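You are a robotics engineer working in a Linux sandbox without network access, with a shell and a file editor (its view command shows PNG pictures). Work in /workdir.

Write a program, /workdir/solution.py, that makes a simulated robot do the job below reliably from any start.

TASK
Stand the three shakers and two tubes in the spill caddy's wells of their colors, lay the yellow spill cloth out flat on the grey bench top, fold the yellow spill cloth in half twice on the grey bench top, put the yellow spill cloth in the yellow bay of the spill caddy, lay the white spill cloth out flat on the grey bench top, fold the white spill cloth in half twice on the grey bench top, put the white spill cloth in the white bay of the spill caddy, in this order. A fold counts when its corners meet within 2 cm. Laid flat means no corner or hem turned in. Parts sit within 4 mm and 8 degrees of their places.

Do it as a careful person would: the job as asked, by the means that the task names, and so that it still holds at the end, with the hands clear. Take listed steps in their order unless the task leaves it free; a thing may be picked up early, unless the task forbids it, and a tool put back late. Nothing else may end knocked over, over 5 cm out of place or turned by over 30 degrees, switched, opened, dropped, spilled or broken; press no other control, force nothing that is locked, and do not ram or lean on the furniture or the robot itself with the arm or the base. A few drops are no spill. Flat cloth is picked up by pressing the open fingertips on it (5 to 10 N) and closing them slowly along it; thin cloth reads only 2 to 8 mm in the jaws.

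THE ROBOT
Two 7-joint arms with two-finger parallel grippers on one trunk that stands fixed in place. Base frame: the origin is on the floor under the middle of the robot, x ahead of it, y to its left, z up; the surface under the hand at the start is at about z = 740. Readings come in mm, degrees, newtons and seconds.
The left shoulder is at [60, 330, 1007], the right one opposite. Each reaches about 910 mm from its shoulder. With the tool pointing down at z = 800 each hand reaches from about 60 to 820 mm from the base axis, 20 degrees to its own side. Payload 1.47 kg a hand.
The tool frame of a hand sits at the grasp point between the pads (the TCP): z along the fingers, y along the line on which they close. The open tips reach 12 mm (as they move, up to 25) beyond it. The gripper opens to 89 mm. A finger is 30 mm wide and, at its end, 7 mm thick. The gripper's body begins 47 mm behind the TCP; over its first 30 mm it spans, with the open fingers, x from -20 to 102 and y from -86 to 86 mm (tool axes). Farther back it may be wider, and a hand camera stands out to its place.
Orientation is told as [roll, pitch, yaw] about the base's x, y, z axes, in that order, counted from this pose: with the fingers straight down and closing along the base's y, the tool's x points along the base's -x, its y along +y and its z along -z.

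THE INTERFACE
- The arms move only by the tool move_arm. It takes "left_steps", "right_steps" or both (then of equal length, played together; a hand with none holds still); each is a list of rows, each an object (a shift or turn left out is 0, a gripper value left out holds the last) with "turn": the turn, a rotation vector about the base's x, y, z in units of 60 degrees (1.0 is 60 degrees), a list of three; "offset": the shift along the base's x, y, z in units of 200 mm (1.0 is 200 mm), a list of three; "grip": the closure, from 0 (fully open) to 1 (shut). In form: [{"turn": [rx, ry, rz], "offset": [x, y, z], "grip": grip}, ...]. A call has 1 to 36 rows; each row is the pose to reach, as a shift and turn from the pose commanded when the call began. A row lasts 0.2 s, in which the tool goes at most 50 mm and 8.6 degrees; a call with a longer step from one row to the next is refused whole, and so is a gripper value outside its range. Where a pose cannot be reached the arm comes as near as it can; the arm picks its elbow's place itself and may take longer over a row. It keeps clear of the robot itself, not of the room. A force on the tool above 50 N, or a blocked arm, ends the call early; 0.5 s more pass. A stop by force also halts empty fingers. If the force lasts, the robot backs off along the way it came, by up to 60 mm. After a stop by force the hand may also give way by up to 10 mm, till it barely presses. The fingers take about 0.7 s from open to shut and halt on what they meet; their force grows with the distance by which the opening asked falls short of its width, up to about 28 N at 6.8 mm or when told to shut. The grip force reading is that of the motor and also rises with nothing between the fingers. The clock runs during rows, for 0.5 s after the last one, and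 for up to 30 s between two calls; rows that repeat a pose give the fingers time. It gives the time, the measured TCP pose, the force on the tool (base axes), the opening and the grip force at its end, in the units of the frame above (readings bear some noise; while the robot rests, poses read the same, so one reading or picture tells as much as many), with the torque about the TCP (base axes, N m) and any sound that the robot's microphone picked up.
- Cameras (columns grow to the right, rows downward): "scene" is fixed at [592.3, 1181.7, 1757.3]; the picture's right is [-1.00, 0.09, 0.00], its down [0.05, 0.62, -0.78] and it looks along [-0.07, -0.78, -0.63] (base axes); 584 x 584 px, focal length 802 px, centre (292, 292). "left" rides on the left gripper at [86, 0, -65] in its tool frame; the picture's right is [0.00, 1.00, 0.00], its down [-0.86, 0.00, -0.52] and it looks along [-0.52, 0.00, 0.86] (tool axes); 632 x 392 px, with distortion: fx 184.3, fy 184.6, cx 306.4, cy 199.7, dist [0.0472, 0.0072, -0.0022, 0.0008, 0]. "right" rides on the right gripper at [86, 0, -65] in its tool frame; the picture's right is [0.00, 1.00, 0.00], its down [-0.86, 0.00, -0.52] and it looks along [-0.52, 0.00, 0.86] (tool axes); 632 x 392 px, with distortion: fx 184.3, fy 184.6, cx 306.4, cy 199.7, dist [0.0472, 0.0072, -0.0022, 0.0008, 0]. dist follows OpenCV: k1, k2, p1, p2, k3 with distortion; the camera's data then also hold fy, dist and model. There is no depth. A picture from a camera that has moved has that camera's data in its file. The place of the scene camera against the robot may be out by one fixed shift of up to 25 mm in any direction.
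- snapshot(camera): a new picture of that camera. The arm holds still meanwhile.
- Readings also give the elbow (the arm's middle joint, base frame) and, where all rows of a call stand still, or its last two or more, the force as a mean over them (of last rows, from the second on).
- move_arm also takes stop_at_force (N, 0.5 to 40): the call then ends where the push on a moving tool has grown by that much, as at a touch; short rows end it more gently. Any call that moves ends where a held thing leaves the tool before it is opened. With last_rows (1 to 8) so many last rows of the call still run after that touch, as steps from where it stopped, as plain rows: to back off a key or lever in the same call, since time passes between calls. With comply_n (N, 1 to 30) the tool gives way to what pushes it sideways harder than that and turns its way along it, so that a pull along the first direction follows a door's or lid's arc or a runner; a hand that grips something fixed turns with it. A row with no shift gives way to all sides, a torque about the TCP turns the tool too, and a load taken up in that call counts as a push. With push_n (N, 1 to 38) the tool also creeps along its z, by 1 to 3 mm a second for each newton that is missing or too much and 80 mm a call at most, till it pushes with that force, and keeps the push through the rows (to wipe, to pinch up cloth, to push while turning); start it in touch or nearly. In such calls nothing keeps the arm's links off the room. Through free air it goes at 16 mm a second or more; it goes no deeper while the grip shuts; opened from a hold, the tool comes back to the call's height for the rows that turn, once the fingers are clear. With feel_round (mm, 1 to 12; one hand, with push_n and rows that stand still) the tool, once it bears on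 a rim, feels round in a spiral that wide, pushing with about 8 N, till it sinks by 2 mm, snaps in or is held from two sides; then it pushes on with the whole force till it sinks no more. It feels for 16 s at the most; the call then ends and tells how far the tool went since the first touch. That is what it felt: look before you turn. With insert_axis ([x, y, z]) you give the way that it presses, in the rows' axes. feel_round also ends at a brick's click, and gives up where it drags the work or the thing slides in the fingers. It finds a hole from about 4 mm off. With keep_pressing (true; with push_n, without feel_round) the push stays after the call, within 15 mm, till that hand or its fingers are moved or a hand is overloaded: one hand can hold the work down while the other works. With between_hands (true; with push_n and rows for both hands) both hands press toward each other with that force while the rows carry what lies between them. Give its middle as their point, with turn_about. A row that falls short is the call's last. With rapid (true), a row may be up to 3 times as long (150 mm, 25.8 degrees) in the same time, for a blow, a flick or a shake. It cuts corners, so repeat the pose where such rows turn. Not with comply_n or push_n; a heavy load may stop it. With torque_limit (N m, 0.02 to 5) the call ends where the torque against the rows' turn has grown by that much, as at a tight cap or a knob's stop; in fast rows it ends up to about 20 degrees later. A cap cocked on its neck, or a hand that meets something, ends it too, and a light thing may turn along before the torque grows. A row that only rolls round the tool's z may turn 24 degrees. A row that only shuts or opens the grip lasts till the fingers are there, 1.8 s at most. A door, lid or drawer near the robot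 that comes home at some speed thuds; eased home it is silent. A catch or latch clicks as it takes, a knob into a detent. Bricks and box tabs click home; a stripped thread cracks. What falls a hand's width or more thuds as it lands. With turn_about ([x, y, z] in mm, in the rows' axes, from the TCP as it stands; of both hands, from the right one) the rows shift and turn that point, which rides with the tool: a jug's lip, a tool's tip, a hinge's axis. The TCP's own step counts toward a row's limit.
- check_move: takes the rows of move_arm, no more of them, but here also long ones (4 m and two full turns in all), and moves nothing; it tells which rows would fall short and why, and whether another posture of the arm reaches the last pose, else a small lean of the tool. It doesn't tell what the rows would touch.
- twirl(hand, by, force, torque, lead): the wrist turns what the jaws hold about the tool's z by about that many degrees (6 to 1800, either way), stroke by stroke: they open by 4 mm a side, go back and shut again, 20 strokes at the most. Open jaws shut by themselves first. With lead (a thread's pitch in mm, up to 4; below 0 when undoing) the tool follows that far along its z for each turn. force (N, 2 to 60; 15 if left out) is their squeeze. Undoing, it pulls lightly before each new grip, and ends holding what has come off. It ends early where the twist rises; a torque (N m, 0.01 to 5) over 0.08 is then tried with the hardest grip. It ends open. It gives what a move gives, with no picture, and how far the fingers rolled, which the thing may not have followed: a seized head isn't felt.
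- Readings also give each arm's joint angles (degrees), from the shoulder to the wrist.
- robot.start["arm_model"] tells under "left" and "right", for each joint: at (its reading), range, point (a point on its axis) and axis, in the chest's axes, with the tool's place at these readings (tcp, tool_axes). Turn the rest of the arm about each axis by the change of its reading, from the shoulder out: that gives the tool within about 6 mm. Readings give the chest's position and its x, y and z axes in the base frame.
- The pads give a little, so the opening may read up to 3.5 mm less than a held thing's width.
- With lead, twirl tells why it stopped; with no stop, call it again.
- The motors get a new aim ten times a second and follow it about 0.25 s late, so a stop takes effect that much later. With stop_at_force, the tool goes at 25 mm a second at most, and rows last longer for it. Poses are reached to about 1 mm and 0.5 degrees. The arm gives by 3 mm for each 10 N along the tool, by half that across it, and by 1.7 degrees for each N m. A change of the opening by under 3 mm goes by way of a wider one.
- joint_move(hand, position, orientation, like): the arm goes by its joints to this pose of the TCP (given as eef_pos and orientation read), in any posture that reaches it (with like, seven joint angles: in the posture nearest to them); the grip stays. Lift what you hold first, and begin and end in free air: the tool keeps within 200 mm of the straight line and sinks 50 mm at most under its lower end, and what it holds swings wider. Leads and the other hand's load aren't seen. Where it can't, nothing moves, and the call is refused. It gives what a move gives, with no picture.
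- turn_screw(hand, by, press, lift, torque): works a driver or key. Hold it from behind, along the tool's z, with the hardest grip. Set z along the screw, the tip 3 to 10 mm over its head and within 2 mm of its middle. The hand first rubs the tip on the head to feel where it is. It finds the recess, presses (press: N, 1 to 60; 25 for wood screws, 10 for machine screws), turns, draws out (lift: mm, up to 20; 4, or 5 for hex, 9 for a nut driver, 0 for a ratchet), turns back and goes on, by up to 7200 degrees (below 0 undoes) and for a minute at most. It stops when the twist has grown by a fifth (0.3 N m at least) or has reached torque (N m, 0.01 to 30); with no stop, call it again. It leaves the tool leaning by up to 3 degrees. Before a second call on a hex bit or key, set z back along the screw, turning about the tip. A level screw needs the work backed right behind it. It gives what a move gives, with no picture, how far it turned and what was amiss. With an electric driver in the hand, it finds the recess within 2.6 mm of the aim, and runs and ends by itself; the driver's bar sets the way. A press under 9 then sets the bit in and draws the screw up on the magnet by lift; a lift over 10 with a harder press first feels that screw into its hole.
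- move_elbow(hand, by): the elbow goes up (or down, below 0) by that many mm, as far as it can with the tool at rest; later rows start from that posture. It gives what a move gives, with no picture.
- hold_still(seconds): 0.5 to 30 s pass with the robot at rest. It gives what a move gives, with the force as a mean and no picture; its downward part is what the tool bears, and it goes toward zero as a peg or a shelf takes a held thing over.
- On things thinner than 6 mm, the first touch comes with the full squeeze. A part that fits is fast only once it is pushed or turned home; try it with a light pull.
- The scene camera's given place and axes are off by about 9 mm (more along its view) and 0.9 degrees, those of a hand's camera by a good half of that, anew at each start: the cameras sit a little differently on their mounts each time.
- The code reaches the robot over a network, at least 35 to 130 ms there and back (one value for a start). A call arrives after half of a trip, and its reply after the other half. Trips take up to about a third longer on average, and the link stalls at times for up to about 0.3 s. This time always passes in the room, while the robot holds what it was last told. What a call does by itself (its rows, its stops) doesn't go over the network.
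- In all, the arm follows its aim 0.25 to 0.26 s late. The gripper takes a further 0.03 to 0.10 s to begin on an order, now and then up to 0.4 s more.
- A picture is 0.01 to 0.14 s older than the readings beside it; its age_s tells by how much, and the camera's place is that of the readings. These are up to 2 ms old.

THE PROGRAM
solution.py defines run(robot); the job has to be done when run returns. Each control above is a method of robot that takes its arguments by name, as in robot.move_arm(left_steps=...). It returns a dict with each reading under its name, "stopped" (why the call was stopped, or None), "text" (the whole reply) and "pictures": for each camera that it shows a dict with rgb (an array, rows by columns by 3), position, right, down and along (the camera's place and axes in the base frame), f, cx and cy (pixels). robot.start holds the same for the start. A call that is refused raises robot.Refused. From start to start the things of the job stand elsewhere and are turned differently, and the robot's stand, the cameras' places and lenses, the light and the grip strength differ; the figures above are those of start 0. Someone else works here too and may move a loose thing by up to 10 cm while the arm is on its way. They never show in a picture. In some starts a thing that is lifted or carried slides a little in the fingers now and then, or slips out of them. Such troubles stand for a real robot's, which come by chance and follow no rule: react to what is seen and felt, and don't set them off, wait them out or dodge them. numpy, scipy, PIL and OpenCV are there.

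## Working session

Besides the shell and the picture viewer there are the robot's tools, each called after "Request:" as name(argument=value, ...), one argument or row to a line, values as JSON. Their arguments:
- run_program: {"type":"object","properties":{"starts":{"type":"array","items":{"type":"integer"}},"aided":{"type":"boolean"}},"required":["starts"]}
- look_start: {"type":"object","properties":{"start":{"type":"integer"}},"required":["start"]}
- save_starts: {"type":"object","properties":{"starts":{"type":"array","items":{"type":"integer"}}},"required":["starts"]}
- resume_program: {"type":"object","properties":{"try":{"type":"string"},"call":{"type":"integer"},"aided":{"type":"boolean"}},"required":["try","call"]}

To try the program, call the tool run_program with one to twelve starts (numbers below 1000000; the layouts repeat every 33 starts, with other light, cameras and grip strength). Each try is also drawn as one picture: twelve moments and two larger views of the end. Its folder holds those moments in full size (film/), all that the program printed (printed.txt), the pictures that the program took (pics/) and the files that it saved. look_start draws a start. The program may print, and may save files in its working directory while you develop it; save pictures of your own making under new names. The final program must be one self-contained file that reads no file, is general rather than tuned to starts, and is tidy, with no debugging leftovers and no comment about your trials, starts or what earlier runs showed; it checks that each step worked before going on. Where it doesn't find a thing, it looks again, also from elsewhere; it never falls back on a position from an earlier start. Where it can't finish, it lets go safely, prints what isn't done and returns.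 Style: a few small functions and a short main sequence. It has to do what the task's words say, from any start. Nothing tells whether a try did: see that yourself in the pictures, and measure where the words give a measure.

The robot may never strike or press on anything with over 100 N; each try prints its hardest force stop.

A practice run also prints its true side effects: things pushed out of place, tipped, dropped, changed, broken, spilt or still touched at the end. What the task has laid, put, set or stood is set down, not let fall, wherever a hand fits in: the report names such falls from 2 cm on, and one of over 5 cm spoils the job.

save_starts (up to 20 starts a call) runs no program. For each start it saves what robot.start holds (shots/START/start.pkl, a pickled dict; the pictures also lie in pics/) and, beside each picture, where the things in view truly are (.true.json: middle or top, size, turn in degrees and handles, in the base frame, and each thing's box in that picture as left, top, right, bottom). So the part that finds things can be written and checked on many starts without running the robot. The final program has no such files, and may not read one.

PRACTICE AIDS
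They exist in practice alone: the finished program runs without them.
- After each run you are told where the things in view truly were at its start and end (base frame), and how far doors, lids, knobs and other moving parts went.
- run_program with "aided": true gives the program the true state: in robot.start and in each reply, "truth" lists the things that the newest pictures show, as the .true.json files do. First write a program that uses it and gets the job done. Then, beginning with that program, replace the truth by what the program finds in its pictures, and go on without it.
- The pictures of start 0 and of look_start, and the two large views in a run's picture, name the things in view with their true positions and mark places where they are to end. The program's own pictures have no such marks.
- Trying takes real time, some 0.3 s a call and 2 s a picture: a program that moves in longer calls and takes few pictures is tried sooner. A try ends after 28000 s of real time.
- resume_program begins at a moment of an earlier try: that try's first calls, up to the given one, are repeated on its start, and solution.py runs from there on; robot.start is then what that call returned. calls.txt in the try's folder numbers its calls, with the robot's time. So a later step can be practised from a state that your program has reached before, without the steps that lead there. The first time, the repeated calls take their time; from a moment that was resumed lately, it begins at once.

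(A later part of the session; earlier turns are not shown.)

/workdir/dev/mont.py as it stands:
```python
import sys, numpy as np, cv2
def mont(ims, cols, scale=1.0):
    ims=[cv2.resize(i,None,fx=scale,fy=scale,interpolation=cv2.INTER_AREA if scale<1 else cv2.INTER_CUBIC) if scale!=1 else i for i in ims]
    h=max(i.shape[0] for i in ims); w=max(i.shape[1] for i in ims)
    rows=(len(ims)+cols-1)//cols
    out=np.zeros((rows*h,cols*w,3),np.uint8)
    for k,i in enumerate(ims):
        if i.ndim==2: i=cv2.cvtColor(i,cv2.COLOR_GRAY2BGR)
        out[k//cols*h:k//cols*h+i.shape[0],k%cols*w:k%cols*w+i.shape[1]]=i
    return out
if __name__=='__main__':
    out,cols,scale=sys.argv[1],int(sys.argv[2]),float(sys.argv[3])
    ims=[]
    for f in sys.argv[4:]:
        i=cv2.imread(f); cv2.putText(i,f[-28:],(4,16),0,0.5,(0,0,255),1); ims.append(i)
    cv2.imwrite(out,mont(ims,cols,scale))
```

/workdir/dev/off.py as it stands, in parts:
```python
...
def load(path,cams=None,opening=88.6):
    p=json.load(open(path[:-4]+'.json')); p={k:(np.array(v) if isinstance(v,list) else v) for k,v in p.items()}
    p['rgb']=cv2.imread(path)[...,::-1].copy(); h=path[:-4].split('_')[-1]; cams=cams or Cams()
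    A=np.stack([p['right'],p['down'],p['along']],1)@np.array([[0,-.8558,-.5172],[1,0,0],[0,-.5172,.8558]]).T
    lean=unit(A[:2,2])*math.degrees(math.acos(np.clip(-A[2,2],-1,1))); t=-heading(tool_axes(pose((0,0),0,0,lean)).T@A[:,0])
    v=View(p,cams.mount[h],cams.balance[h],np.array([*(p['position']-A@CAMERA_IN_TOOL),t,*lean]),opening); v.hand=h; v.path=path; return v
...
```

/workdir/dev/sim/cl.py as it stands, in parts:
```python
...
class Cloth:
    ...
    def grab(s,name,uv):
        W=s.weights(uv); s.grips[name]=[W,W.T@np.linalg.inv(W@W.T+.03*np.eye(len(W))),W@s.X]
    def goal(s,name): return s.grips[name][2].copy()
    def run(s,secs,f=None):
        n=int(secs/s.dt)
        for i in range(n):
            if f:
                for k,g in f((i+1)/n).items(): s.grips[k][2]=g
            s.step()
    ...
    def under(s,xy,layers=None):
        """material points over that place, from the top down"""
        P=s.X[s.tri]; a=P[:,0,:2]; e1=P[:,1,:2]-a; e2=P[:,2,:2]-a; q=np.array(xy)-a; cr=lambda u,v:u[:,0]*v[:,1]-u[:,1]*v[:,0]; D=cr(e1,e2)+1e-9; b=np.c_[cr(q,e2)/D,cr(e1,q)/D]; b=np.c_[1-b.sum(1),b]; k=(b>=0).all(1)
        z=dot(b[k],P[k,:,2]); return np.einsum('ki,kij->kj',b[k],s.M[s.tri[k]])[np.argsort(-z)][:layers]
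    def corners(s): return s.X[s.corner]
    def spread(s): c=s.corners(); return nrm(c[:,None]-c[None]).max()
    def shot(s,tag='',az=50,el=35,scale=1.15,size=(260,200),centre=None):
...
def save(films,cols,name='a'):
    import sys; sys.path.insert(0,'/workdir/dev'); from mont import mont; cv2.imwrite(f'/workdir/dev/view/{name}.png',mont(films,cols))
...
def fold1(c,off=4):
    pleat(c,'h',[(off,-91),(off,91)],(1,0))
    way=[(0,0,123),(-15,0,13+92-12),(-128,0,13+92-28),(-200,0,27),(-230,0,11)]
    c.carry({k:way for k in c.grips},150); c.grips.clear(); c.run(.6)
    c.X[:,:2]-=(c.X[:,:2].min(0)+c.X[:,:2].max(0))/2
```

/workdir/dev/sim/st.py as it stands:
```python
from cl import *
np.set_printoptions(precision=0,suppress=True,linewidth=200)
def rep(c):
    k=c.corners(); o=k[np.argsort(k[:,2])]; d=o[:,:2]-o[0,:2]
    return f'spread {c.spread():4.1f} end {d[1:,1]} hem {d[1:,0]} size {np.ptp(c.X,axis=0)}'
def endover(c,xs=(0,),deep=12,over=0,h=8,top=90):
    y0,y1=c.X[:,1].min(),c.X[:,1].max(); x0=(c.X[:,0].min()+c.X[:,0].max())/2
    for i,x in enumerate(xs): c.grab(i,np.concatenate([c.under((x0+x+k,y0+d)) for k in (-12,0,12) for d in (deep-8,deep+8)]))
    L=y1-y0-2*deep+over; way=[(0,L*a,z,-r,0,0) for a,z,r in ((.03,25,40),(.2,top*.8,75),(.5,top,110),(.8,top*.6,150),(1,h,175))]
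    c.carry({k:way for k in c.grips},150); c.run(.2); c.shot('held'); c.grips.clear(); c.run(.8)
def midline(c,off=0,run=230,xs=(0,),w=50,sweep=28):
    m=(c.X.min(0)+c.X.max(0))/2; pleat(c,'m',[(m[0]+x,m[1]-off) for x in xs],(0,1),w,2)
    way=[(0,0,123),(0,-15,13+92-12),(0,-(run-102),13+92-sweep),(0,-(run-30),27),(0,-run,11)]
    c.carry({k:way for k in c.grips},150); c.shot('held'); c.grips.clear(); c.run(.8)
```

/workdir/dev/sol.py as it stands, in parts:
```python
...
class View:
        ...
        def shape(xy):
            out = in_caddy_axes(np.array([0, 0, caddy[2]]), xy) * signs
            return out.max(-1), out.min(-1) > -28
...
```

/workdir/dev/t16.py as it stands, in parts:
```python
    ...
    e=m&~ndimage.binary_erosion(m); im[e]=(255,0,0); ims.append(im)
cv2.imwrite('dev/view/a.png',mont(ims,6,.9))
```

```bash
cd /workdir; grep -l "FOLD fold_c" runs/015_*/log.txt; ls runs/015_*/s_*fold_c* ; ls runs/014_start100 | tr '\n' ' '; grep -h -A12 "FOLD fold_c" runs/015_*/log.txt | grep -E "PINCH|RIM"; grep -h "P.update\|V=\|dict(" runs/014_start100/solution.py | cut -c1-400
```

```text
runs/015_start117/log.txt
runs/015_start119/log.txt
runs/015_start123/log.txt
runs/015_start117/s_01_closefold_c[].png
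runs/015_start119/s_13_closefold_c[].png
runs/015_start123/s_01_closefold_c[].png
b_white.png b_yellow.png calls.txt film film.png log.txt o_00_yellow.png o_01_yellow.png o_02_yellow.png o_03_yellow.png o_04_yellow.png o_05_yellow.png o_06_yellow.png o_07_white.png o_08_white.png o_09_white.png o_10_white.png o_11_white.png o_12_white.png o_13_white.png o_14_white.png o_15_white.png o_16_white.png pics printed.txt s_00_fold1.png s_01_hang.png s_02_fold2.png s_03_hang.png s_04_fold1.png s_05_hang.png s_06_fold2.png s_07_hang.png solution.py PINCH 50.0 7 [9.9]
PINCH 50.0 7 [7.9]
PINCH 50.0 7 [6.2]
VAR={100:dict(),101:dict(lean1=25,lean2=25,skew=90),102:dict(w2=70,skew=45,du=15,dv=15),103:dict(lean1=25,lean2=25,w2=70,w3=85,f3=10),
     104:dict(toridge=20,skew=90,w3=85,f3=10),105:dict(lean1=25,lean2=25,toridge=20,skew=-45,du=15,dv=15),106:dict(foldrun=290,facing=180,w3=50),107:dict(lean2=32,foldrun=290,facing=180,skew=90,w3=50),
     108:dict(facing=180,w2=70,toridge=20,skew=90,du=20),109:dict(facing=90,lean1=15,lean2=15,letgo=50,dv=20),110:dict(facing=90,lean2=25,w2=85,f2=10,skew=-45,du=20,dv=20,w3=55),111:dict(facing=180,lean2=25,toridge=-15,skew=90,du=-20)}
    s=Spy(robot); rig=Rig(s); room=Room(); P.update(VAR[start_no()]); print(P)
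```

```bash
cd /workdir; python3 - <<'E'
import sys,glob,cv2,re; sys.path.insert(0,'dev')
from mont import mont
ims=[]
for s in (100,101,102,103,104,105,106,107,108,109,110,111):
    f=sorted(glob.glob(f'runs/014_start{s}/s_*fold2.png'))
    for x in f[:2]:
        i=cv2.imread(x); print(i.shape,end=''); i=cv2.resize(i,None,fx=215/i.shape[1],fy=215/i.shape[1],interpolation=cv2.INTER_AREA); cv2.putText(i,str(s),(2,12),0,.45,(0,0,255),1); ims.append(i)
cv2.imwrite('dev/view/a.png',mont(ims,6,1.0))
E
grep -v "^   " runs/014_start100/log.txt | grep -A14 FLAT | cut -c1-200 | head -20
```

```text
(90, 180, 3)(90, 180, 3)(90, 180, 3)(90, 180, 3)(90, 180, 3)(90, 180, 3)(90, 180, 3)(90, 180, 3)(90, 180, 3)(90, 180, 3)(90, 180, 3)(90, 180, 3)(90, 180, 3)FLAT
SEE 5 yellow fold1 1 [336.  -79.6] side 179.1 box 258.0 128.1 [(86, 0.5), (90, 0.6), (94, 0.4), (84, 0.3)]
PROBE fold1 6.3@2/5.4@3 5.9@2/5.3@3
SEE 6 yellow fold2 1 [358.9 -79. ] side 136.6 box 149.3 147.7 [(94, 0.4), (82, 0.6), (95, 0.6), (148, 3.7), (89, 0.1)]
PROBE fold2 7.1@2/6.2@3 4.4@2/3.7@3
STOWED
zone [398.  20.]
SEE 7 white first 1 [573.3 237.7] side 145.8 box 237.7 133.3 [(92, 0.2), (144, 3.5), (164, 4.8), (69, 1.2), (71, 1.1)]
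drag left [543.1 190.3 768.   81.1   0.   -0. ] -7.105427357601002e-15
SEE 8 white drag 1 [357.2  14.3] side 153.6 box 196.3 142.6 [(106, 1.7), (95, 0.4), (87, 0.1), (76, 1.7), (92, 0.4), (107, 1.3)]
taut 161.13705623507954 2.95 [1. 0.] {'left': array([343.1,  93.8, 768. , 121.1,   0. ,   0. ]), 'right': array([428.4, -26.1, 768. , -59.2,   0. ,   0. ])}
SEE 9 white lay 1 [522.4  23.5] side 166.1 box 217.0 173.1 [(92, 0.6), (93, 1.4), (74, 2.2), (130, 2.6), (95, 0.4), (80, 0.9), (129, 2.6), (68, 1.4)]
taut 207.68633472189745 2.5 [1. 0.] {'left': array([542.3, 109.3, 768. , 128. ,   0. ,   0. ]), 'right': array([555.4, -62.9, 768. , -81.2,   0. ,   0. ])}
SEE 10 white lay 2 [509.7  28.8] side 229.3 box 248.4 233.9 [(92, 0.5), (60, 3.4), (90, 0.2), (94, 0.6)]
taut 200.5253347712062 3.7 [-1.  0.] {'left': array([439.6, 136.2, 768. ,  85.1,   0. ,   0. ]), 'right': array([425.2, -63.8, 768. , -92.8,   0. ,   0. ])}
--
FLAT
SEE 15 white fold1 1 [326.2  21.9] side 171.3 box 260.6 126.9 [(80, 0.5), (88, 0.0), (158, 4.4), (100, 0.9), (148, 3.7), (111, 1.8), (157, 4.3), (134, 2.9), (83, 0.5)]
PROBE fold1 6.9@3/5.9@4 5.4@2/5.0@5
SEE 16 white fold2 1 [360.7  12.6] side 138.4 box 167.2 141.8 [(96, 0.6), (109, 1.5), (138, 3.1), (150, 3.9), (140, 3.2), (93, 0.3)]
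```

View /workdir/dev/view/a.png

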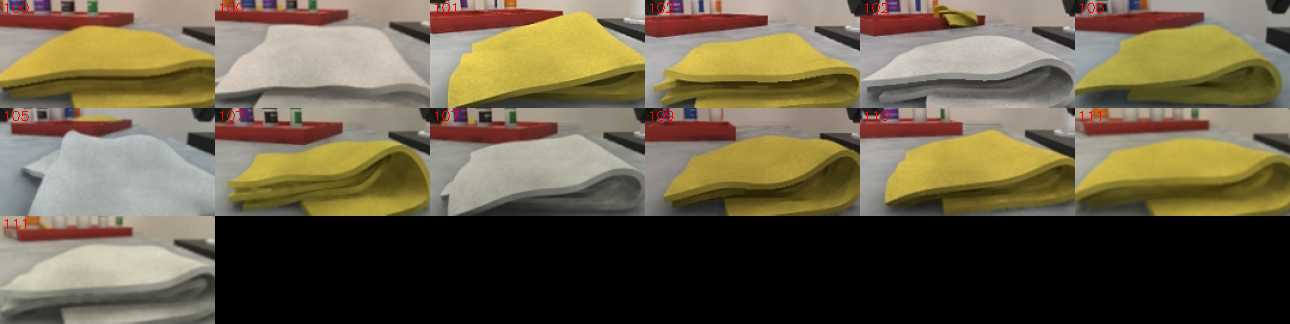

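```bash
cd /workdir/dev/sim; cat > e2.py <<'E'
from st import *
from multiprocessing import Pool
def job(a):
    c=Cloth(**a); fold1(c,0); k=c.corners(); out=[f'{list(a.values())} h1 {c.X[:,2].max():.0f} w {np.ptp(c.X[:,0]):.0f} short {k[2,0]-k[1,0]:.0f}']; F=[]
    c=Cloth(**a); fold1(c,(k[2,0]-k[1,0])/2)
    for f in (midline,):
        d=copy.deepcopy(c); f(d); out.append(rep(d)); d.shot(str(list(a.values())),az=180,el=15,scale=1.4,size=(260,110)); F+=d.film[1:]
    return out,F
R=Pool(2).map(job,[dict(N=N,Lb=Lb,shear=sh,mu=mu) for N in (12,13,14,16) for Lb in (18,23,28) for sh,mu in ((1.5,.5),(4,.5),(4,.9))])
for o,f in R: print(*o,sep=' | ')
save(sum((f for o,f in R),[]),3)
E
time python3 e2.py
```

```text
[12, 18, 1.5, 0.5] h1 25 w 151 short 52 | spread 36.7 end [19.  0.  8.] hem [ 10. -21. -13.] size [146. 122.  31.]
[12, 18, 4, 0.5] h1 38 w 135 short 35 | spread 38.2 end [23. -3. 15.] hem [  5. -22. -17.] size [141. 143.  15.]
[12, 18, 4, 0.9] h1 21 w 138 short 26 | spread 38.7 end [29. -2. 18.] hem [  1. -22. -21.] size [138. 141.  26.]
[12, 23, 1.5, 0.5] h1 28 w 157 short 66 | spread 68.4 end [ -9. -46.  -9.] hem [ 32. -10. -36.] size [167. 126.  41.]
[12, 23, 4, 0.5] h1 24 w 136 short 23 | spread 39.5 end [22. -4. 15.] hem [  6. -24. -20.] size [143. 142.  20.]
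[12, 23, 4, 0.9] h1 24 w 136 short 23 | spread 40.7 end [22. -3.  8.] hem [ 12. -21.  -6.] size [147. 141.  22.]
[12, 28, 1.5, 0.5] h1 27 w 146 short 47 | spread 91.5 end [ 47. -21.  29.] hem [-30. -47. -87.] size [174. 150.  51.]
[12, 28, 4, 0.5] h1 39 w 135 short 24 | spread 37.7 end [24. -5. 13.] hem [  2. -23. -17.] size [144. 146.  30.]
[12, 28, 4, 0.9] h1 40 w 133 short -1 | spread 44.3 end [ 27. -17.   1.] hem [23. 24. 29.] size [145. 158.  36.]
[13, 18, 1.5, 0.5] h1 11 w 129 short -1 | spread 12.3 end [ 4.  6. -6.] hem [-1.  2.  3.] size [130. 132.  13.]
[13, 18, 4, 0.5] h1 10 w 127 short -0 | spread 12.8 end [ 5.  6. -6.] hem [-2.  0.  2.] size [129. 132.  12.]
[13, 18, 4, 0.9] h1 8 w 126 short 2 | spread 15.5 end [ 7.  7. -6.] hem [-3.  3.  5.] size [131. 133.  12.]
[13, 23, 1.5, 0.5] h1 16 w 129 short -6 | spread 14.0 end [ 2.  2. -8.] hem [-1.  5.  8.] size [133. 130.  23.]
[13, 23, 4, 0.5] h1 15 w 127 short -6 | spread 23.3 end [  3.   0. -12.] hem [-2. 10. 15.] size [141. 132.  25.]
[13, 23, 4, 0.9] h1 14 w 126 short -4 | spread 22.8 end [  3.   1. -11.] hem [-3. 11. 15.] size [140. 131.  26.]
[13, 28, 1.5, 0.5] h1 25 w 123 short -1 | spread 25.1 end [ -2.   5. -16.] hem [-1. 10. 19.] size [142. 136.  34.]
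[13, 28, 4, 0.5] h1 25 w 122 short -1 | spread 38.3 end [-19.  -6.  -3.] hem [ 12. -15. -23.] size [151. 133.  36.]
[13, 28, 4, 0.9] h1 25 w 121 short -1 | spread 30.5 end [ -8. -11.  -6.] hem [-17.   6. -24.] size [146. 131.  37.]
[14, 18, 1.5, 0.5] h1 20 w 121 short 3 | spread 36.6 end [-18.   2. -15.] hem [ 10. -21. -11.] size [144. 131.  25.]
[14, 18, 4, 0.5] h1 20 w 119 short 2 | spread 29.3 end [  6. -18.  -9.] hem [-21.  -4. -23.] size [139. 138.  19.]
[14, 18, 4, 0.9] h1 20 w 118 short 1 | spread 49.5 end [  7.   4. -13.] hem [ 21.  -2. -25.] size [155. 131.  32.]
[14, 23, 1.5, 0.5] h1 20 w 121 short 3 | spread 46.7 end [-4. -7. 10.] hem [ 11.  18. -25.] size [153. 135.  37.]
[14, 23, 4, 0.5] h1 20 w 117 short 1 | spread 25.5 end [-21. -17.   1.] hem [12. -9. -2.] size [135. 133.  35.]
[14, 23, 4, 0.9] h1 20 w 117 short 0 | spread 32.9 end [12.  0. -4.] hem [-30.  -9.  -1.] size [136. 133.  35.]
[14, 28, 1.5, 0.5] h1 23 w 120 short -3 | spread 42.1 end [ 7. -4. -4.] hem [29. -8. 34.] size [156. 138.  34.]
[14, 28, 4, 0.5] h1 23 w 118 short -3 | spread 77.0 end [-53. -18. -15.] hem [ 47.   2. -20.] size [175. 153.  36.]
[14, 28, 4, 0.9] h1 23 w 117 short -1 | spread 56.1 end [-38. -22. -18.] hem [ 41.   2. -12.] size [164. 148.  38.]
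[16, 18, 1.5, 0.5] h1 18 w 124 short 1 | spread 30.5 end [ 10. -18.   2.] hem [27. 16. 15.] size [141. 141.  23.]
[16, 18, 4, 0.5] h1 18 w 120 short 1 | spread 30.3 end [ 12. -13.   1.] hem [22. 20. 30.] size [145. 143.  29.]
[16, 18, 4, 0.9] h1 18 w 121 short -0 | spread 42.9 end [-23. -20. -34.] hem [31. 17. 26.] size [144. 147.  25.]
[16, 23, 1.5, 0.5] h1 20 w 124 short -2 | spread 37.8 end [  1. -15. -20.] hem [30.  5. 32.] size [147. 143.  30.]
[16, 23, 4, 0.5] h1 19 w 120 short -2 | spread 41.6 end [ 0. 10.  3.] hem [ 22.   5. -20.] size [154. 142.  30.]
[16, 23, 4, 0.9] h1 19 w 120 short -1 | spread 34.4 end [-18. -10.  -3.] hem [ -2. -23.  10.] size [146. 141.  29.]
[16, 28, 1.5, 0.5] h1 26 w 121 short 1 | spread 57.3 end [-13. -35. -17.] hem [36. 46.  8.] size [155. 144.  38.]
[16, 28, 4, 0.5] h1 26 w 118 short 1 | spread 59.0 end [-14.  -5.  -1.] hem [ 21. -14. -36.] size [164. 139.  38.]
[16, 28, 4, 0.9] h1 26 w 118 short 1 | spread 46.5 end [ -5. -15. -11.] hem [ 16.  -8. -30.] size [154. 140.  39.]
real	1m30.506s
user	2m41.583s
sys	0m0.187s
```

```bash
cd /workdir; python3 - <<'E'
import sys,glob,cv2,re; sys.path.insert(0,'dev')
from mont import mont
ims=[]
for s in (100,101,105,107,109,111):
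    f=sorted(glob.glob(f'runs/014_start{s}/s_*.png'))[:2]
    for x in f:
        i=cv2.imread(x); print(i.shape,end=''); i=cv2.resize(i,None,fx=320/i.shape[1],fy=320/i.shape[1],interpolation=cv2.INTER_CUBIC); cv2.putText(i,str(s)+x[-10:],(2,12),0,.45,(0,0,255),1); ims.append(i)
cv2.imwrite('dev/view/a.png',mont(ims,4,1.0))
E
grep -n "def side\|def hang\|def " runs/014_start100/solution.py; sed -n '/def side/,/^def /p' runs/014_start100/solution.py | head; ls runs/014_start100/film | head -20
```

```text
(90, 180, 3)(120, 140, 3)(90, 180, 3)(120, 140, 3)(90, 180, 3)(120, 140, 3)(90, 180, 3)(120, 140, 3)(90, 180, 3)(120, 140, 3)(90, 180, 3)(120, 140, 3)8:def run(robot):
00_0s.png
01_39s.png
02_62s.png
03_106s.png
04_151s.png
05_218s.png
06_272s.png
07_384s.png
08_530s.png
09_705s.png
10_783s.png
11_890s.png
```

View /workdir/dev/view/a.png

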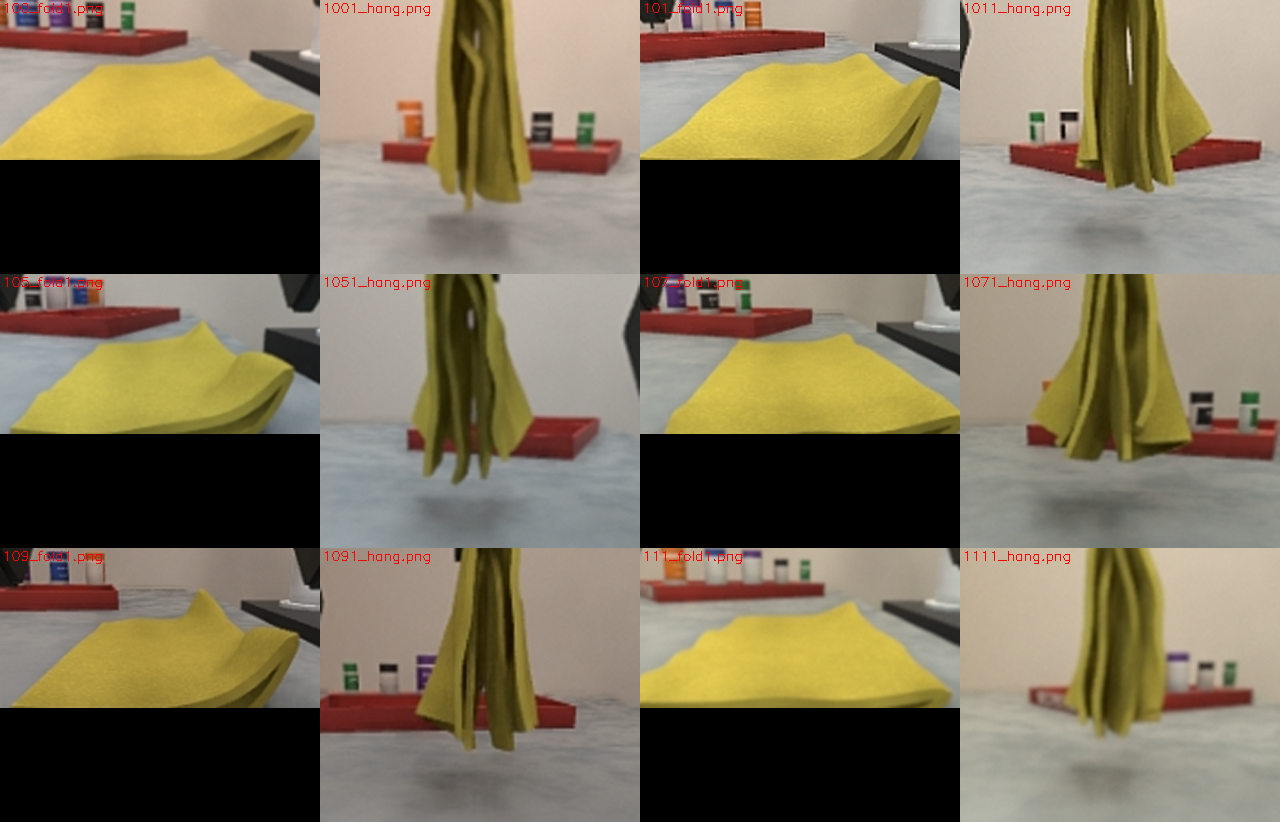

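```bash
cd /workdir; ls runs/015_start117 runs/015_start119 runs/015_start123 | grep s_ | tr '\n' ' '; grep -h -A14 "FOLD fold_c" runs/015_start117/log.txt | sed -E 's/ J\[[^]]*\]//g; s/ E\[[^]]*\]//g' | cut -c1-170; python3 - <<'E'
import sys,glob,cv2,re; sys.path.insert(0,'dev')
from mont import mont
ims=[]
for s in (117,119,123):
    f=sorted(glob.glob(f'runs/015_start{s}/s_*.png')); k=[i for i,x in enumerate(f) if 'fold_c' in x][0]
    for x in f[k-1:k+3]:
        i=cv2.imread(x); i=cv2.resize(i,None,fx=280/i.shape[1],fy=280/i.shape[1],interpolation=cv2.INTER_CUBIC); cv2.putText(i,str(s)+x[-16:],(2,30),0,.45,(0,0,255),1); ims.append(i)
cv2.imwrite('dev/view/a.png',mont(ims,4,1.0))
E
```

```text
s_00_closefold1.png s_01_closefold_c[].png s_02_ownhang.png s_03_closehem.png s_04_ownhang.png s_05_closeloop.png s_06_ownhang.png s_07_bay.png s_08_closefold1.png s_09_ownhang.png s_10_ownhalf.png s_11_ownend.png s_12_closefold_b[].png s_00_closefold1.png s_01_ownpinched.png s_02_ownend.png s_03_ownopen.png s_04_ownswept.png s_05_closefold_a[32,25,20,30].png s_06_ownhang.png s_07_closeloop.png s_08_ownhang.png s_09_closeend.png s_10_ownhang.png s_11_bay.png s_12_closefold1.png s_13_closefold_c[].png s_14_ownhang.png s_15_closeend.png s_16_ownhang.png s_17_closecrease.png s_00_closefold1.png s_01_closefold_c[].png s_02_ownhang.png s_03_bay.png s_04_closefold1.png s_05_ownpinched.png s_06_ownend.png s_07_ownopen.png s_08_closefold_a[36,26,0].png s_09_ownhang.png s_10_closehem.png s_11_ownhang.png s_12_closeloop.png FOLD fold_c {}
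   #162 t=367.4 rt=801   R11 [425.6, 9.2, 879.5] [0.4, -0.1, 179.2] F[0.1, 0.6, -0.8] w50.0 g0.1
   #163 t=369.0 rt=803   R5 [424.9, 8.9, 790.6] [0.1, -0.1, 179.2] F[-0.4, -0.5, 0.3] w50.0 g0.1
   #164 t=370.5 rt=806  {'stop_at_force': 5} R4 [425.8, 10.0, 770.5] [0.0, 0.0, 179.2] F[-0.1, -0.2, 3.6] w50.0 g0.6
   #165 t=373.9 rt=817  {'push_n': 7} R6 [427.2, 11.2, 772.3] [-0.1, 0.4, 179.2] F[-0.3, 1.7, 6.3] w9.9 g23.3
PINCH 50.0 7 [9.9]
   #166 t=378.9 rt=835   R22 [567.3, 19.0, 924.4] [0.2, -0.5, -90.0] F[-0.6, -0.4, -0.8] w8.8 g21.8
   #167 t=382.7 rt=850   R16 [338.3, 19.7, 785.7] [0.4, 0.0, -89.7] F[0.1, 0.5, 2.5] w8.8 g21.3
   #168 t=383.7 rt=854   R1 [338.1, 19.0, 784.2] [0.2, -0.5, -89.7] F[-0.1, -0.2, -0.3] w35.9 g0.1
   #169 t=385.5 rt=857   R6 [338.9, 19.4, 916.3] [-0.1, -0.1, -89.7] F[-0.4, -0.8, -0.1] w35.9 g0.0
   #170 t=387.9 rt=859   R9 [376.4, -24.2, 1033.7] [-0.1, 13.8, -135.7] F[-0.9, 0.3, 0.0] w88.9 g0.1
   #171 snap pics/210_right.png
SEE 6 yellow fold_c 1 [391.1  20.2] side 137.1 box 151.5 147.0 [(91, 0.6), (97, 1.1), (106, 1.1), (138, 3.1), (91, 0.3)]
   #172 t=392.9 rt=867   R17 [466.3, 55.4, 790.3] [0.1, -0.1, 135.0] F[-0.7, -0.1, -0.3] w0.0 g18.8
   #173 t=395.4 rt=872  {'stop_at_force': 2} R11 [466.6, 55.3, 770.1] [0.1, -0.1, 135.0] F[0.3, 0.7, 1.1] w0.0 g18.8
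```

View /workdir/dev/view/a.png

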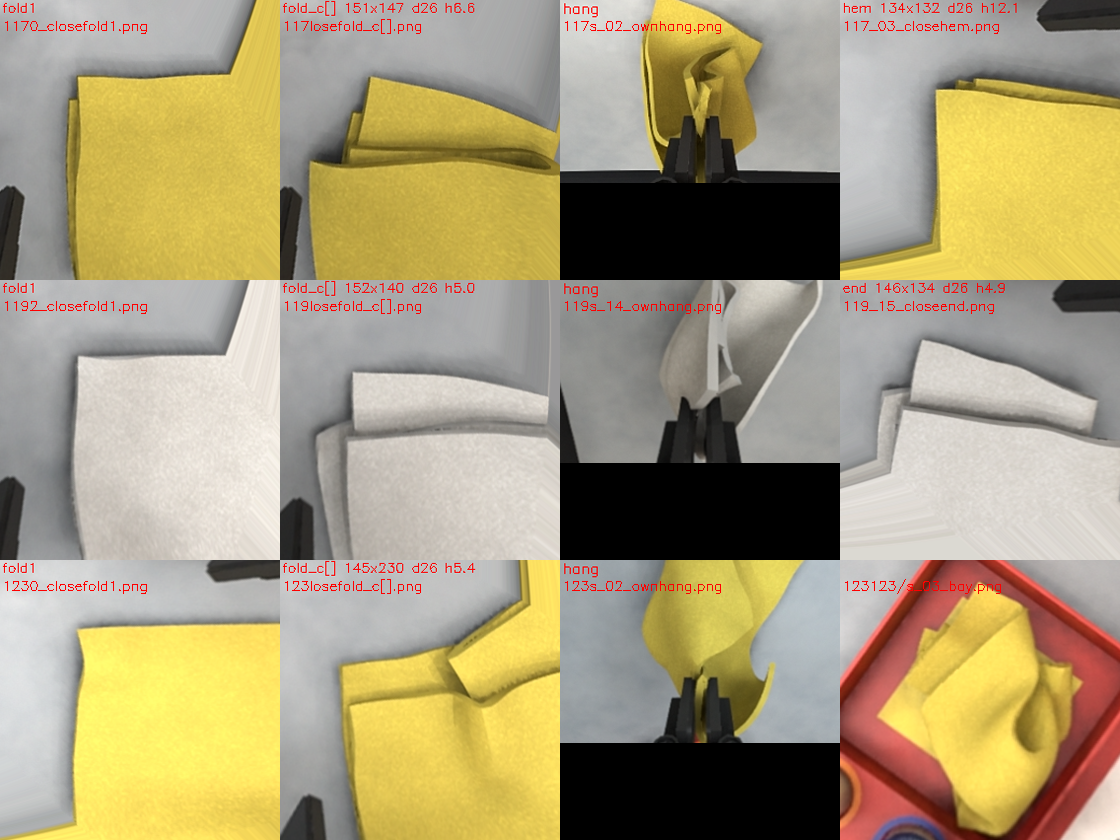

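```bash
cd /workdir/dev/sim; cat >> st.py <<'E'
def clamp(c,name,sets): 
    c.grab(name,np.concatenate(sets))
def rimfold(c,xs=(0,),deep=24,lam=6,over=0,h=20,lean=40,top=70,skew=0,speed=120,wait=.2,press=None):
    """edge grip `deep` inside the right end; tips go over to `deep` inside the left end"""
    y0,y1=c.X[:,1].min(),c.X[:,1].max(); x1=c.X[:,0].max(); L=y1-y0-2*deep+over; loc={}; st={}
    for i,x in enumerate(xs):
        uv=[]; l=[]
        for k in (-11,11):
            u=c.under((x1-62+x+k,y0+deep+3))
            if len(u)<2: u=np.array([u[0],u[0]*[-1,1]])
            for r in (0,12):
                uv+=[[u[0][0],-125+deep-r],[u[-1][0],-125+deep-r-lam]]; l+=[(k,r,c.T/2),(k,r,-c.T/2)]
        c.grab(i,np.array(uv)); loc[i]=np.array(l); st[i]=c.goal(i)
    A=np.array([(0,3,0),(.01,6,80),(.05,28,82),(.24,top*.85,90+.15*lean),(.5,top,90+.5*lean),(.8,max(h,top*.8),90+.8*lean),(1,h,90+lean)])
    d=np.r_[0,np.cumsum(np.hypot(np.diff(A[:,0])*L,np.diff(A[:,1]))+.4*abs(np.diff(A[:,2])))]
    def f(t):
        a,z,r=(np.interp(t*d[-1],d,A[:,j]) for j in range(3)); r=np.radians(r); up=np.array([0,-np.cos(r),np.sin(r)]); n=np.array([0,np.sin(r),np.cos(r)]); out={}; b=min(1,t*d[-1]/d[1])
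        for i,x in enumerate(xs):
            l=loc[i]; g=np.array([x1-62+x+skew*a,y0+deep+a*L,z])+l[:,:1]*[1,0,0]+l[:,1:2]*up+l[:,2:]*n; out[i]=g*b+(1-b)*st[i]
        return out
    c.run(d[-1]/speed,f); c.run(wait); c.shot('held',az=0,el=12,scale=1.4,size=(260,110)); c.grips.clear(); c.run(.8)
ENS=[dict(N=13,Lb=18,shear=1),dict(N=13,Lb=22,shear=1.5),dict(N=13,Lb=20,shear=4,mu=.8,mut=.8),dict(N=17,Lb=16,shear=1.5),dict(N=15,Lb=16,shear=2,mu=.7)]
def strips():
    import pickle
    if not os.path.exists('strips.pkl'):
        S=[]
        for a in ENS:
            c=Cloth(**a); fold1(c,0); k=c.corners(); c=Cloth(**a); fold1(c,(k[2,0]-k[1,0])/2); S.append(c); print(a,c.corners().ravel(),np.ptp(c.X,axis=0))
        pickle.dump(S,open('strips.pkl','wb'))
    return pickle.load(open('strips.pkl','rb'))
def rep(c):
    k=c.corners(); o=k[[1,2,3,0]] if k[1,2]<k[2,2] else k[[2,1,0,3]]; d=o[:,:2]-o[0,:2]
    return f'{c.spread():3.0f} e{d[1,1]:4.0f}{d[2,1]:4.0f}{d[3,1]:4.0f} h{d[1,0]:4.0f}{d[2,0]:4.0f}{d[3,0]:4.0f} L{np.ptp(c.X[:,1]):4.0f} H{np.ptp(c.X[:,2]):3.0f}'
def _job(a):
    i,f,kw=a; c=copy.deepcopy(S[i]); c.film=[]; f(c,**kw); c.shot('',az=0,el=12,scale=1.4,size=(260,110)); return rep(c),c.film
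def table(cases,which=None,show=True):
    global S
    from multiprocessing import Pool
    S=strips(); which=which or range(len(S)); R=Pool(2).map(_job,[(i,f,kw) for f,kw in cases for i in which],1); n=len(which)
    for j,(f,kw) in enumerate(cases): print(f.__name__,kw); print('   ',*[r[0] for r in R[j*n:j*n+n]],sep=' | ')
    if show: save([np.vstack(r[1]) for r in R],n)
E
cat > e3.py <<'E'
from st import *
table([(rimfold,dict()),(rimfold,dict(lam=10)),(rimfold,dict(xs=(-35,38))),(rimfold,dict(xs=(-35,38),lam=10)),(rimfold,dict(xs=(38,)))])
E
time python3 e3.py
```

```text
{'N': 13, 'Lb': 18, 'shear': 1} [  60. -126.    1.   60.  125.    1.   59.  126.    3.   59. -125.    3.] [130. 251.  10.]
{'N': 13, 'Lb': 22, 'shear': 1.5} [  61. -126.    1.   61.  125.    1.   57.  126.    3.   58. -125.    3.] [128. 251.  13.]
{'N': 13, 'Lb': 20, 'shear': 4, 'mu': 0.8, 'mut': 0.8} [  62. -125.    1.   62.  125.    1.   60.  125.    3.   60. -124.    3.] [126. 251.   9.]
{'N': 17, 'Lb': 16, 'shear': 1.5} [  59. -127.    1.   59.  127.    1.   58.  127.    3.   58. -126.    3.] [131. 253.  11.]
{'N': 15, 'Lb': 16, 'shear': 2, 'mu': 0.7} [  60. -126.    1.   60.  126.    1.   61.  125.    3.   61. -124.    3.] [129. 252.   9.]
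rimfold {}
    |  41 e -36 -40 -29 h   6  10   7 L 156 H 27 |  24 e -16 -23  -5 h   3   3  -2 L 141 H 20 |  18 e   9   5  -8 h  -3  -2   4 L 134 H 19 |  20 e -19 -10  -5 h   5   6   3 L 140 H 17 |  12 e  11   7  -0 h  -0  -5  -1 L 136 H 12
rimfold {'lam': 10}
    |  54 e -37 -52 -32 h   7  10   6 L 162 H 25 |  24 e -18 -23  -5 h   2   1  -4 L 142 H 16 |  19 e  10   6  -8 h  -3  -4   3 L 135 H 21 |  29 e -20 -25 -10 h   6  13   6 L 145 H 18 |  20 e -17 -19  -4 h   3   5  -1 L 142 H 11
rimfold {'xs': (-35, 38)}
    |  14 e  12  11  -1 h  -0  -2  -1 L 137 H 11 |  21 e  13  10  -6 h  -2  -3  -0 L 139 H 15 |  17 e   8   6  -7 h  -3  -2   4 L 133 H 19 |  19 e -18 -11  -8 h   4   7   5 L 139 H 17 |  11 e   9   2  -1 h  -0  -1   1 L 134 H 13
rimfold {'xs': (-35, 38), 'lam': 10}
    |  19 e -16 -18  -2 h   1   1  -1 L 141 H 12 |  19 e  11   8  -7 h  -1  -4  -1 L 137 H 16 |  17 e   6   3  -9 h  -2  -2   3 L 132 H 19 |  24 e -13 -21  -7 h   3  10   5 L 139 H 16 |  14 e  11   7  -2 h  -2  -3  -0 L 137 H 12
rimfold {'xs': (38,)}
    |  48 e -37 -46 -42 h  14  11  11 L 163 H 21 |  28 e -24 -26 -14 h   6  10   8 L 147 H 25 |  25 e  13   5  -9 h  -5   1   6 L 138 H 17 |  56 e -31 -44 -33 h  20  34  29 L 157 H 23 |  24 e -23 -18 -12 h   6  10   9 L 146 H 20
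real	0m42.348s
user	1m4.897s
sys	0m0.101s
```

```bash
cd /workdir/dev/sim; sed -i 's/o=k\[\[1,2,3,0\]\] if k\[1,2\]<k\[2,2\] else k\[\[2,1,0,3\]\];/o=k[[1,2,3,0]];/' st.py; cat > e3.py <<'E'
from st import *
table([(rimfold,dict(lam=10)),(rimfold,dict(lam=10,top=50)),(rimfold,dict(xs=(-35,38))),(rimfold,dict(xs=(-35,38),top=50)),(rimfold,dict(xs=(-35,38),lam=10,top=50))])
E
time python3 e3.py
```

```text
rimfold {'lam': 10}
    |  54 e  37   5 -16 h  -7  -1   3 L 162 H 25 |  24 e  18  13  -5 h  -2  -6  -1 L 142 H 16 |  19 e  10   6  -8 h  -3  -4   3 L 135 H 21 |  29 e  20  10  -6 h  -6   0   7 L 145 H 18 |  20 e  17  13  -2 h  -3  -4   2 L 142 H 11
rimfold {'lam': 10, 'top': 50}
    |  52 e  42  -1 -10 h  -6  -6  -5 L 167 H 21 |  27 e  20  14  -6 h  -3  -6   2 L 145 H 22 |  31 e  15   6 -12 h  -6  -0   8 L 139 H 28 |  37 e  23   8  -9 h  -9   1   9 L 148 H 24 |  36 e  26  10  -6 h  -9  -0   6 L 150 H 21
rimfold {'xs': (-35, 38)}
    |  14 e  12  11  -1 h  -0  -2  -1 L 137 H 11 |  21 e  13  10  -6 h  -2  -3  -0 L 139 H 15 |  17 e   8   6  -7 h  -3  -2   4 L 133 H 19 |  19 e  18  11   8 h  -4   1   3 L 139 H 17 |  11 e   9   2  -1 h  -0  -1   1 L 134 H 13
rimfold {'xs': (-35, 38), 'top': 50}
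    |  52 e  41  -2 -11 h  -7  -2  -0 L 166 H 20 |  24 e  20  13  -2 h  -5  -1   1 L 144 H 21 |  19 e  10   6  -7 h  -3  -2   4 L 135 H 19 |  32 e  25   4   1 h  -9   9  11 L 144 H 21 |  39 e  25  -4  -8 h  -8  11  14 L 148 H 23
rimfold {'xs': (-35, 38), 'lam': 10, 'top': 50}
    |  57 e  40  -4 -16 h  -3  -8  -7 L 166 H 21 |  25 e  15   8  -9 h  -3  -1   2 L 140 H 17 |  22 e  11   5  -9 h  -3  -1   5 L 136 H 20 |  41 e  20   1 -15 h  -9   6  13 L 146 H 22 |  46 e  23  -6 -18 h  -9  10  13 L 148 H 23
real	0m22.388s
user	0m43.066s
sys	0m0.337s
```

```bash
cd /workdir; for s in 124 125 126 127 128 130 131 132 133 134 135; do grep -E "^(PACK|TOUCH|RIM)" runs/016_start$s/log.txt | awk -v s=$s '/^RIM/{r=$4} /^PACK/{ if ($4 ~ /^fold/) printf "\n%s %s ", s, substr($3,1,1); printf "[%s %s w%s %.0fx%.0f %.0f,%.0f] ", $2,$4,r,$6,$7,$9,$10; r=""} /^TOUCH/{ split($2,a,"/"); split($3,b,"/"); printf "T%s/%s ", a[2]+0,b[2]+0}'; done
```

```text
124 y [4 fold4 w6.9 146x127 54,37] T4.4/7.3 [6 crease58+10 w13.5 135x127 31,15] [8 crease45+22 w12.8 135x128 24,9] T6.4/8.4 
124 y [13 fold5 w5.2 141x131 55,21] T4.2/5.7 [15 crease45+0 w13.9 140x131 40,13] [17 end48+25 w12.8 138x130 28,16] 
124 w [24 fold0 w14.3 138x127 30,13] [26 pull w 133x128 42,9] [28 slide w 130x129 36,8] T4.6/6.3 [30 crease32+0 w11.9 133x126 13,16] T5.6/7.2 [32 crease58+10 w17.6 130x129 12,27] 
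125 y [4 fold5 w7.3 137x132 42,17] [6 pull w 135x134 43,16] [8 slide w 136x138 42,16] T4.9/6.3 [10 crease32+30 w9.7 139x133 43,13] [12 crease32+0 w8.5 142x130 53,7] 
125 y [17 fold0 w8.1 134x127 29,21] [19 slide w 133x131 31,12] [21 pull w 137x131 54,10] T4.2/5.5 [23 crease45+22 w10.8 145x136 39,8] [25 hem45+30 w7.7 142x129 33,19] 
125 w [32 fold1 w8.8 132x128 48,15] T4.7/6.9 [34 end48+25 w9.1 143x129 48,12] [36 crease32+30 w9.0 152x128 -18,-18] T3.1/3.9 
126 y [4 fold0 w9.5 132x128 31,10] [6 slide w 131x129 28,6] [8 pull w 133x129 29,6] T7/10.3 [10 crease45+0 w10.9 150x130 36,4] [12 end48+25 w18.7 146x128 39,33] 
127 y [4 fold1 w7.9 136x131 37,18] [6 slide w 136x131 33,15] [8 pull w 136x129 40,11] T0/2.4 [10 crease45+22 w32.1 140x134 51,0] [12 hem45+30 w8.1 146x136 56,7] 
127 y [20 fold3 w6.6 253x126 4,7] 
127 w [30 fold3 w10.1 129x129 34,12] [32 slide w 128x126 36,14] [34 pull w 129x127 28,5] T2.5/5.7 [36 crease58+10 w16.4 132x126 26,7] [38 crease45+22 w15.0 134x125 25,9] 
128 y [4 fold2 w6.8 136x133 56,23] T3.4/5.2 [6 crease32+0 w11.8 140x134 45,4] [8 crease58+10 w10.5 132x130 22,10] T5/9.3 
128 y [13 fold3 w8.4 134x130 39,17] [15 pull w 137x128 44,12] [17 slide w 136x131 39,10] T6.1/8.2 [19 hem45+30 w9.8 134x128 39,6] [21 crease45+0 w15.2 146x131 42,5] 
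128 w [31 fold4 w7.9 133x128 43,12] [33 slide w 136x127 40,10] [35 pull w 134x126 49,6] T4.7/5.8 [37 crease32+30 w9.3 139x129 43,4] [39 crease32+0 w12.1 140x134 40,3] 
128 w [44 fold5 w6.4 143x132 -18,-18] T4.4/6.2 [46 crease45+22 w13.5 143x136 53,18] [48 hem45+30 w8.8 149x127 -18,-18] T3.1/4.8 
130 y [4 fold4 w7.5 131x131 34,15] [6 pull w 131x134 34,7] [8 slide w 129x133 25,3] T5.1/6.3 [10 hem45+30 w10.3 150x127 15,9] T4.4/6.6 [12 crease45+0 w12.8 146x130 3,7] T4/6.8 
130 y [17 fold5 w8.0 145x127 46,7] T6.6/9.2 [19 crease32+30 w10.7 142x143 46,-15] [21 crease32+0 w9.0 148x144 56,-4] 
130 w [31 fold0 w12.8 128x128 27,8] [33 pull w 130x128 31,5] [35 slide w 130x129 30,6] T7.2/10 [37 crease45+22 w10.8 134x130 30,4] [39 hem45+30 w15.9 133x131 22,2] T-0.4/5.1 
130 w [44 fold1 w8.5 149x127 6,0] T4.2/6 [46 end48+25 w10.1 150x146 43,10] [48 crease32+30 w6.7 151x142 10,9] T3.8/6.1 
131 y [4 fold5 w6.8 132x134 44,4] [6 pull w 138x136 50,-2] T4.5/5.9 [8 crease58+10 w12.5 139x133 41,3] [10 crease45+22 w13.9 140x130 42,3] 
131 y [15 fold0 w8.6 138x129 -18,-18] T5.2/7.1 [17 crease45+0 w8.9 140x130 46,2] [19 end48+25 w8.4 138x132 48,9] 
131 w [29 fold1 w4.3 174x156 13,13] 
132 y [4 fold0 w12.0 134x131 33,14] [6 slide w 129x131 25,8] [8 pull w 131x130 25,7] T6.9/10.5 [10 crease32+30 w9.6 130x132 23,3] T5.9/9 [12 crease32+0 w9.6 136x132 28,2] 
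132 y [20 fold1 w8.5 151x132 4,1] T5/6.3 [22 crease45+22 w13.0 152x131 37,14] [24 hem45+30 w10.3 150x131 37,10] 
132 w [31 fold2 w13.3 132x128 24,13] [33 slide w 133x128 24,12] [35 pull w 130x132 24,18] T4.2/8.1 [37 end48+25 w11.3 137x132 21,6] T4.9/8.7 [39 crease32+30 w9.5 136x126 28,7] 
133 y [4 fold1 w9.2 138x130 43,8] [6 slide w 136x130 35,5] [8 pull w 142x132 54,1] T4.3/5.8 [10 crease45+0 w14.2 141x131 43,6] [12 end48+25 w12.8 137x134 30,5] 
133 y [20 fold2 w13.9 149x124 -18,-18] T2.8/3.4 [22 crease32+0 w9.6 150x136 53,-2] [24 crease58+10 w21.4 151x131 -18,-18] T-0.2/4 
133 w [31 fold3 w10.8 133x132 44,19] [33 slide w 138x132 40,18] [35 pull w 138x128 55,12] T3.9/5.3 [37 hem45+30 w14.8 152x132 45,-6] [39 crease45+0 w15.6 159x128 49,-10] 
134 y [4 fold2 w6.5 142x126 51,17] T6.8/8.9 [6 crease45+22 w13.8 146x130 -18,-18] T6.5/9.4 [8 hem45+30 w18.7 152x131 10,6] T6.5/8.7 
135 y [4 fold3 w9.9 148x129 52,16] T4.5/6.4 [6 crease32+0 w8.4 143x128 52,6] [8 crease58+10 w15.6 151x127 -18,-18] T3.4/4.5 
135 y [16 fold4 w6.9 135x130 -18,-18] T4.2/6 [18 hem45+30 w13.5 138x133 53,1] [20 crease45+0 w14.5 138x132 39,9] 
135 w [27 fold5 w7.2 134x130 40,16] [29 pull w 140x130 56,10] T4.7/5.7 [31 crease32+30 w8.9 144x129 52,-0] [33 crease32+0 w9.8 142x130 46,0] 
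135 w [38 fold0 w8.3 131x131 24,21] [40 slide w 133x130 25,13] [42 pull w 134x131 28,15] T5.7/7.5 [44 crease45+22 w8.8 135x130 13,18] T4.8/7 [46 hem45+30 w9.6 152x152 12,4] T6.2/9.1 
```

```bash
cd /workdir; for r in 014 015 016; do for d in runs/${r}_start*; do s=${d##*start}; grep -E "^SEE .* fold1 " $d/log.txt | sed -E 's/.*side ([0-9.]+) box ([0-9.]+) ([0-9.]+).*/\1 \2 \3/' | awk -v r=$r -v s=$s '{o=(r=="016")?4:((r=="015")?((s%4==2)?3:((s%4==3)?-3:0)):0); if($3<140 && $2<265) printf "%s off%s %.1f\n", r,o,$1*$1/251}'; done; done | sort | awk '{k=$1" "$2; v[k]=v[k]" "$3} END{for(k in v) print k":"v[k]}' | sort; grep -h -E "^SEE" runs/016*/log.txt | awk '{print}' | grep -B1 " fold1 " | grep -v fold1 | grep SEE | sed -E 's/.*side ([0-9.]+) box ([0-9.]+) ([0-9.]+).*/\1/' | tr '\n' ' '
```

```text
014 off0: 116.9 122.7 124.7 125.7 126.1 126.8 126.8 127.5 127.7 127.8 128.2 128.2 128.4
015 off-3: 122.3 126.8 127.4 128.5
015 off0: 120.8 125.2 125.7 125.8 126.1 126.1 127.1 127.2 127.9 128.7 128.9 129.1
015 off3: 122.4 125.1 126.1 126.9 126.9 127.9
016 off4: 121.2 122.4 123.0 123.7 123.8 125.0 125.4 125.5 125.5 125.8 125.8 125.9 126.2 126.2 126.4 126.4 126.4 126.4 126.5 126.5 126.7 126.7 126.8 126.8 126.8 126.9 127.2 127.4 127.4 127.8 127.9 128.8 128.8 128.9 65.1 67.3 68.6 71.3 75.3
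243.8 239.5 244.7 243.9 240.5 242.7 240.6 240.1 243.1 243.1 244.2 242.2 242.0 241.6 241.8 240.7 242.5 244.9 241.9 241.3 241.0 243.8 177.1 244.1 242.7 178.4 243.6 246.0 240.4 241.0 241.5 242.4 241.6 241.3 242.6 
```

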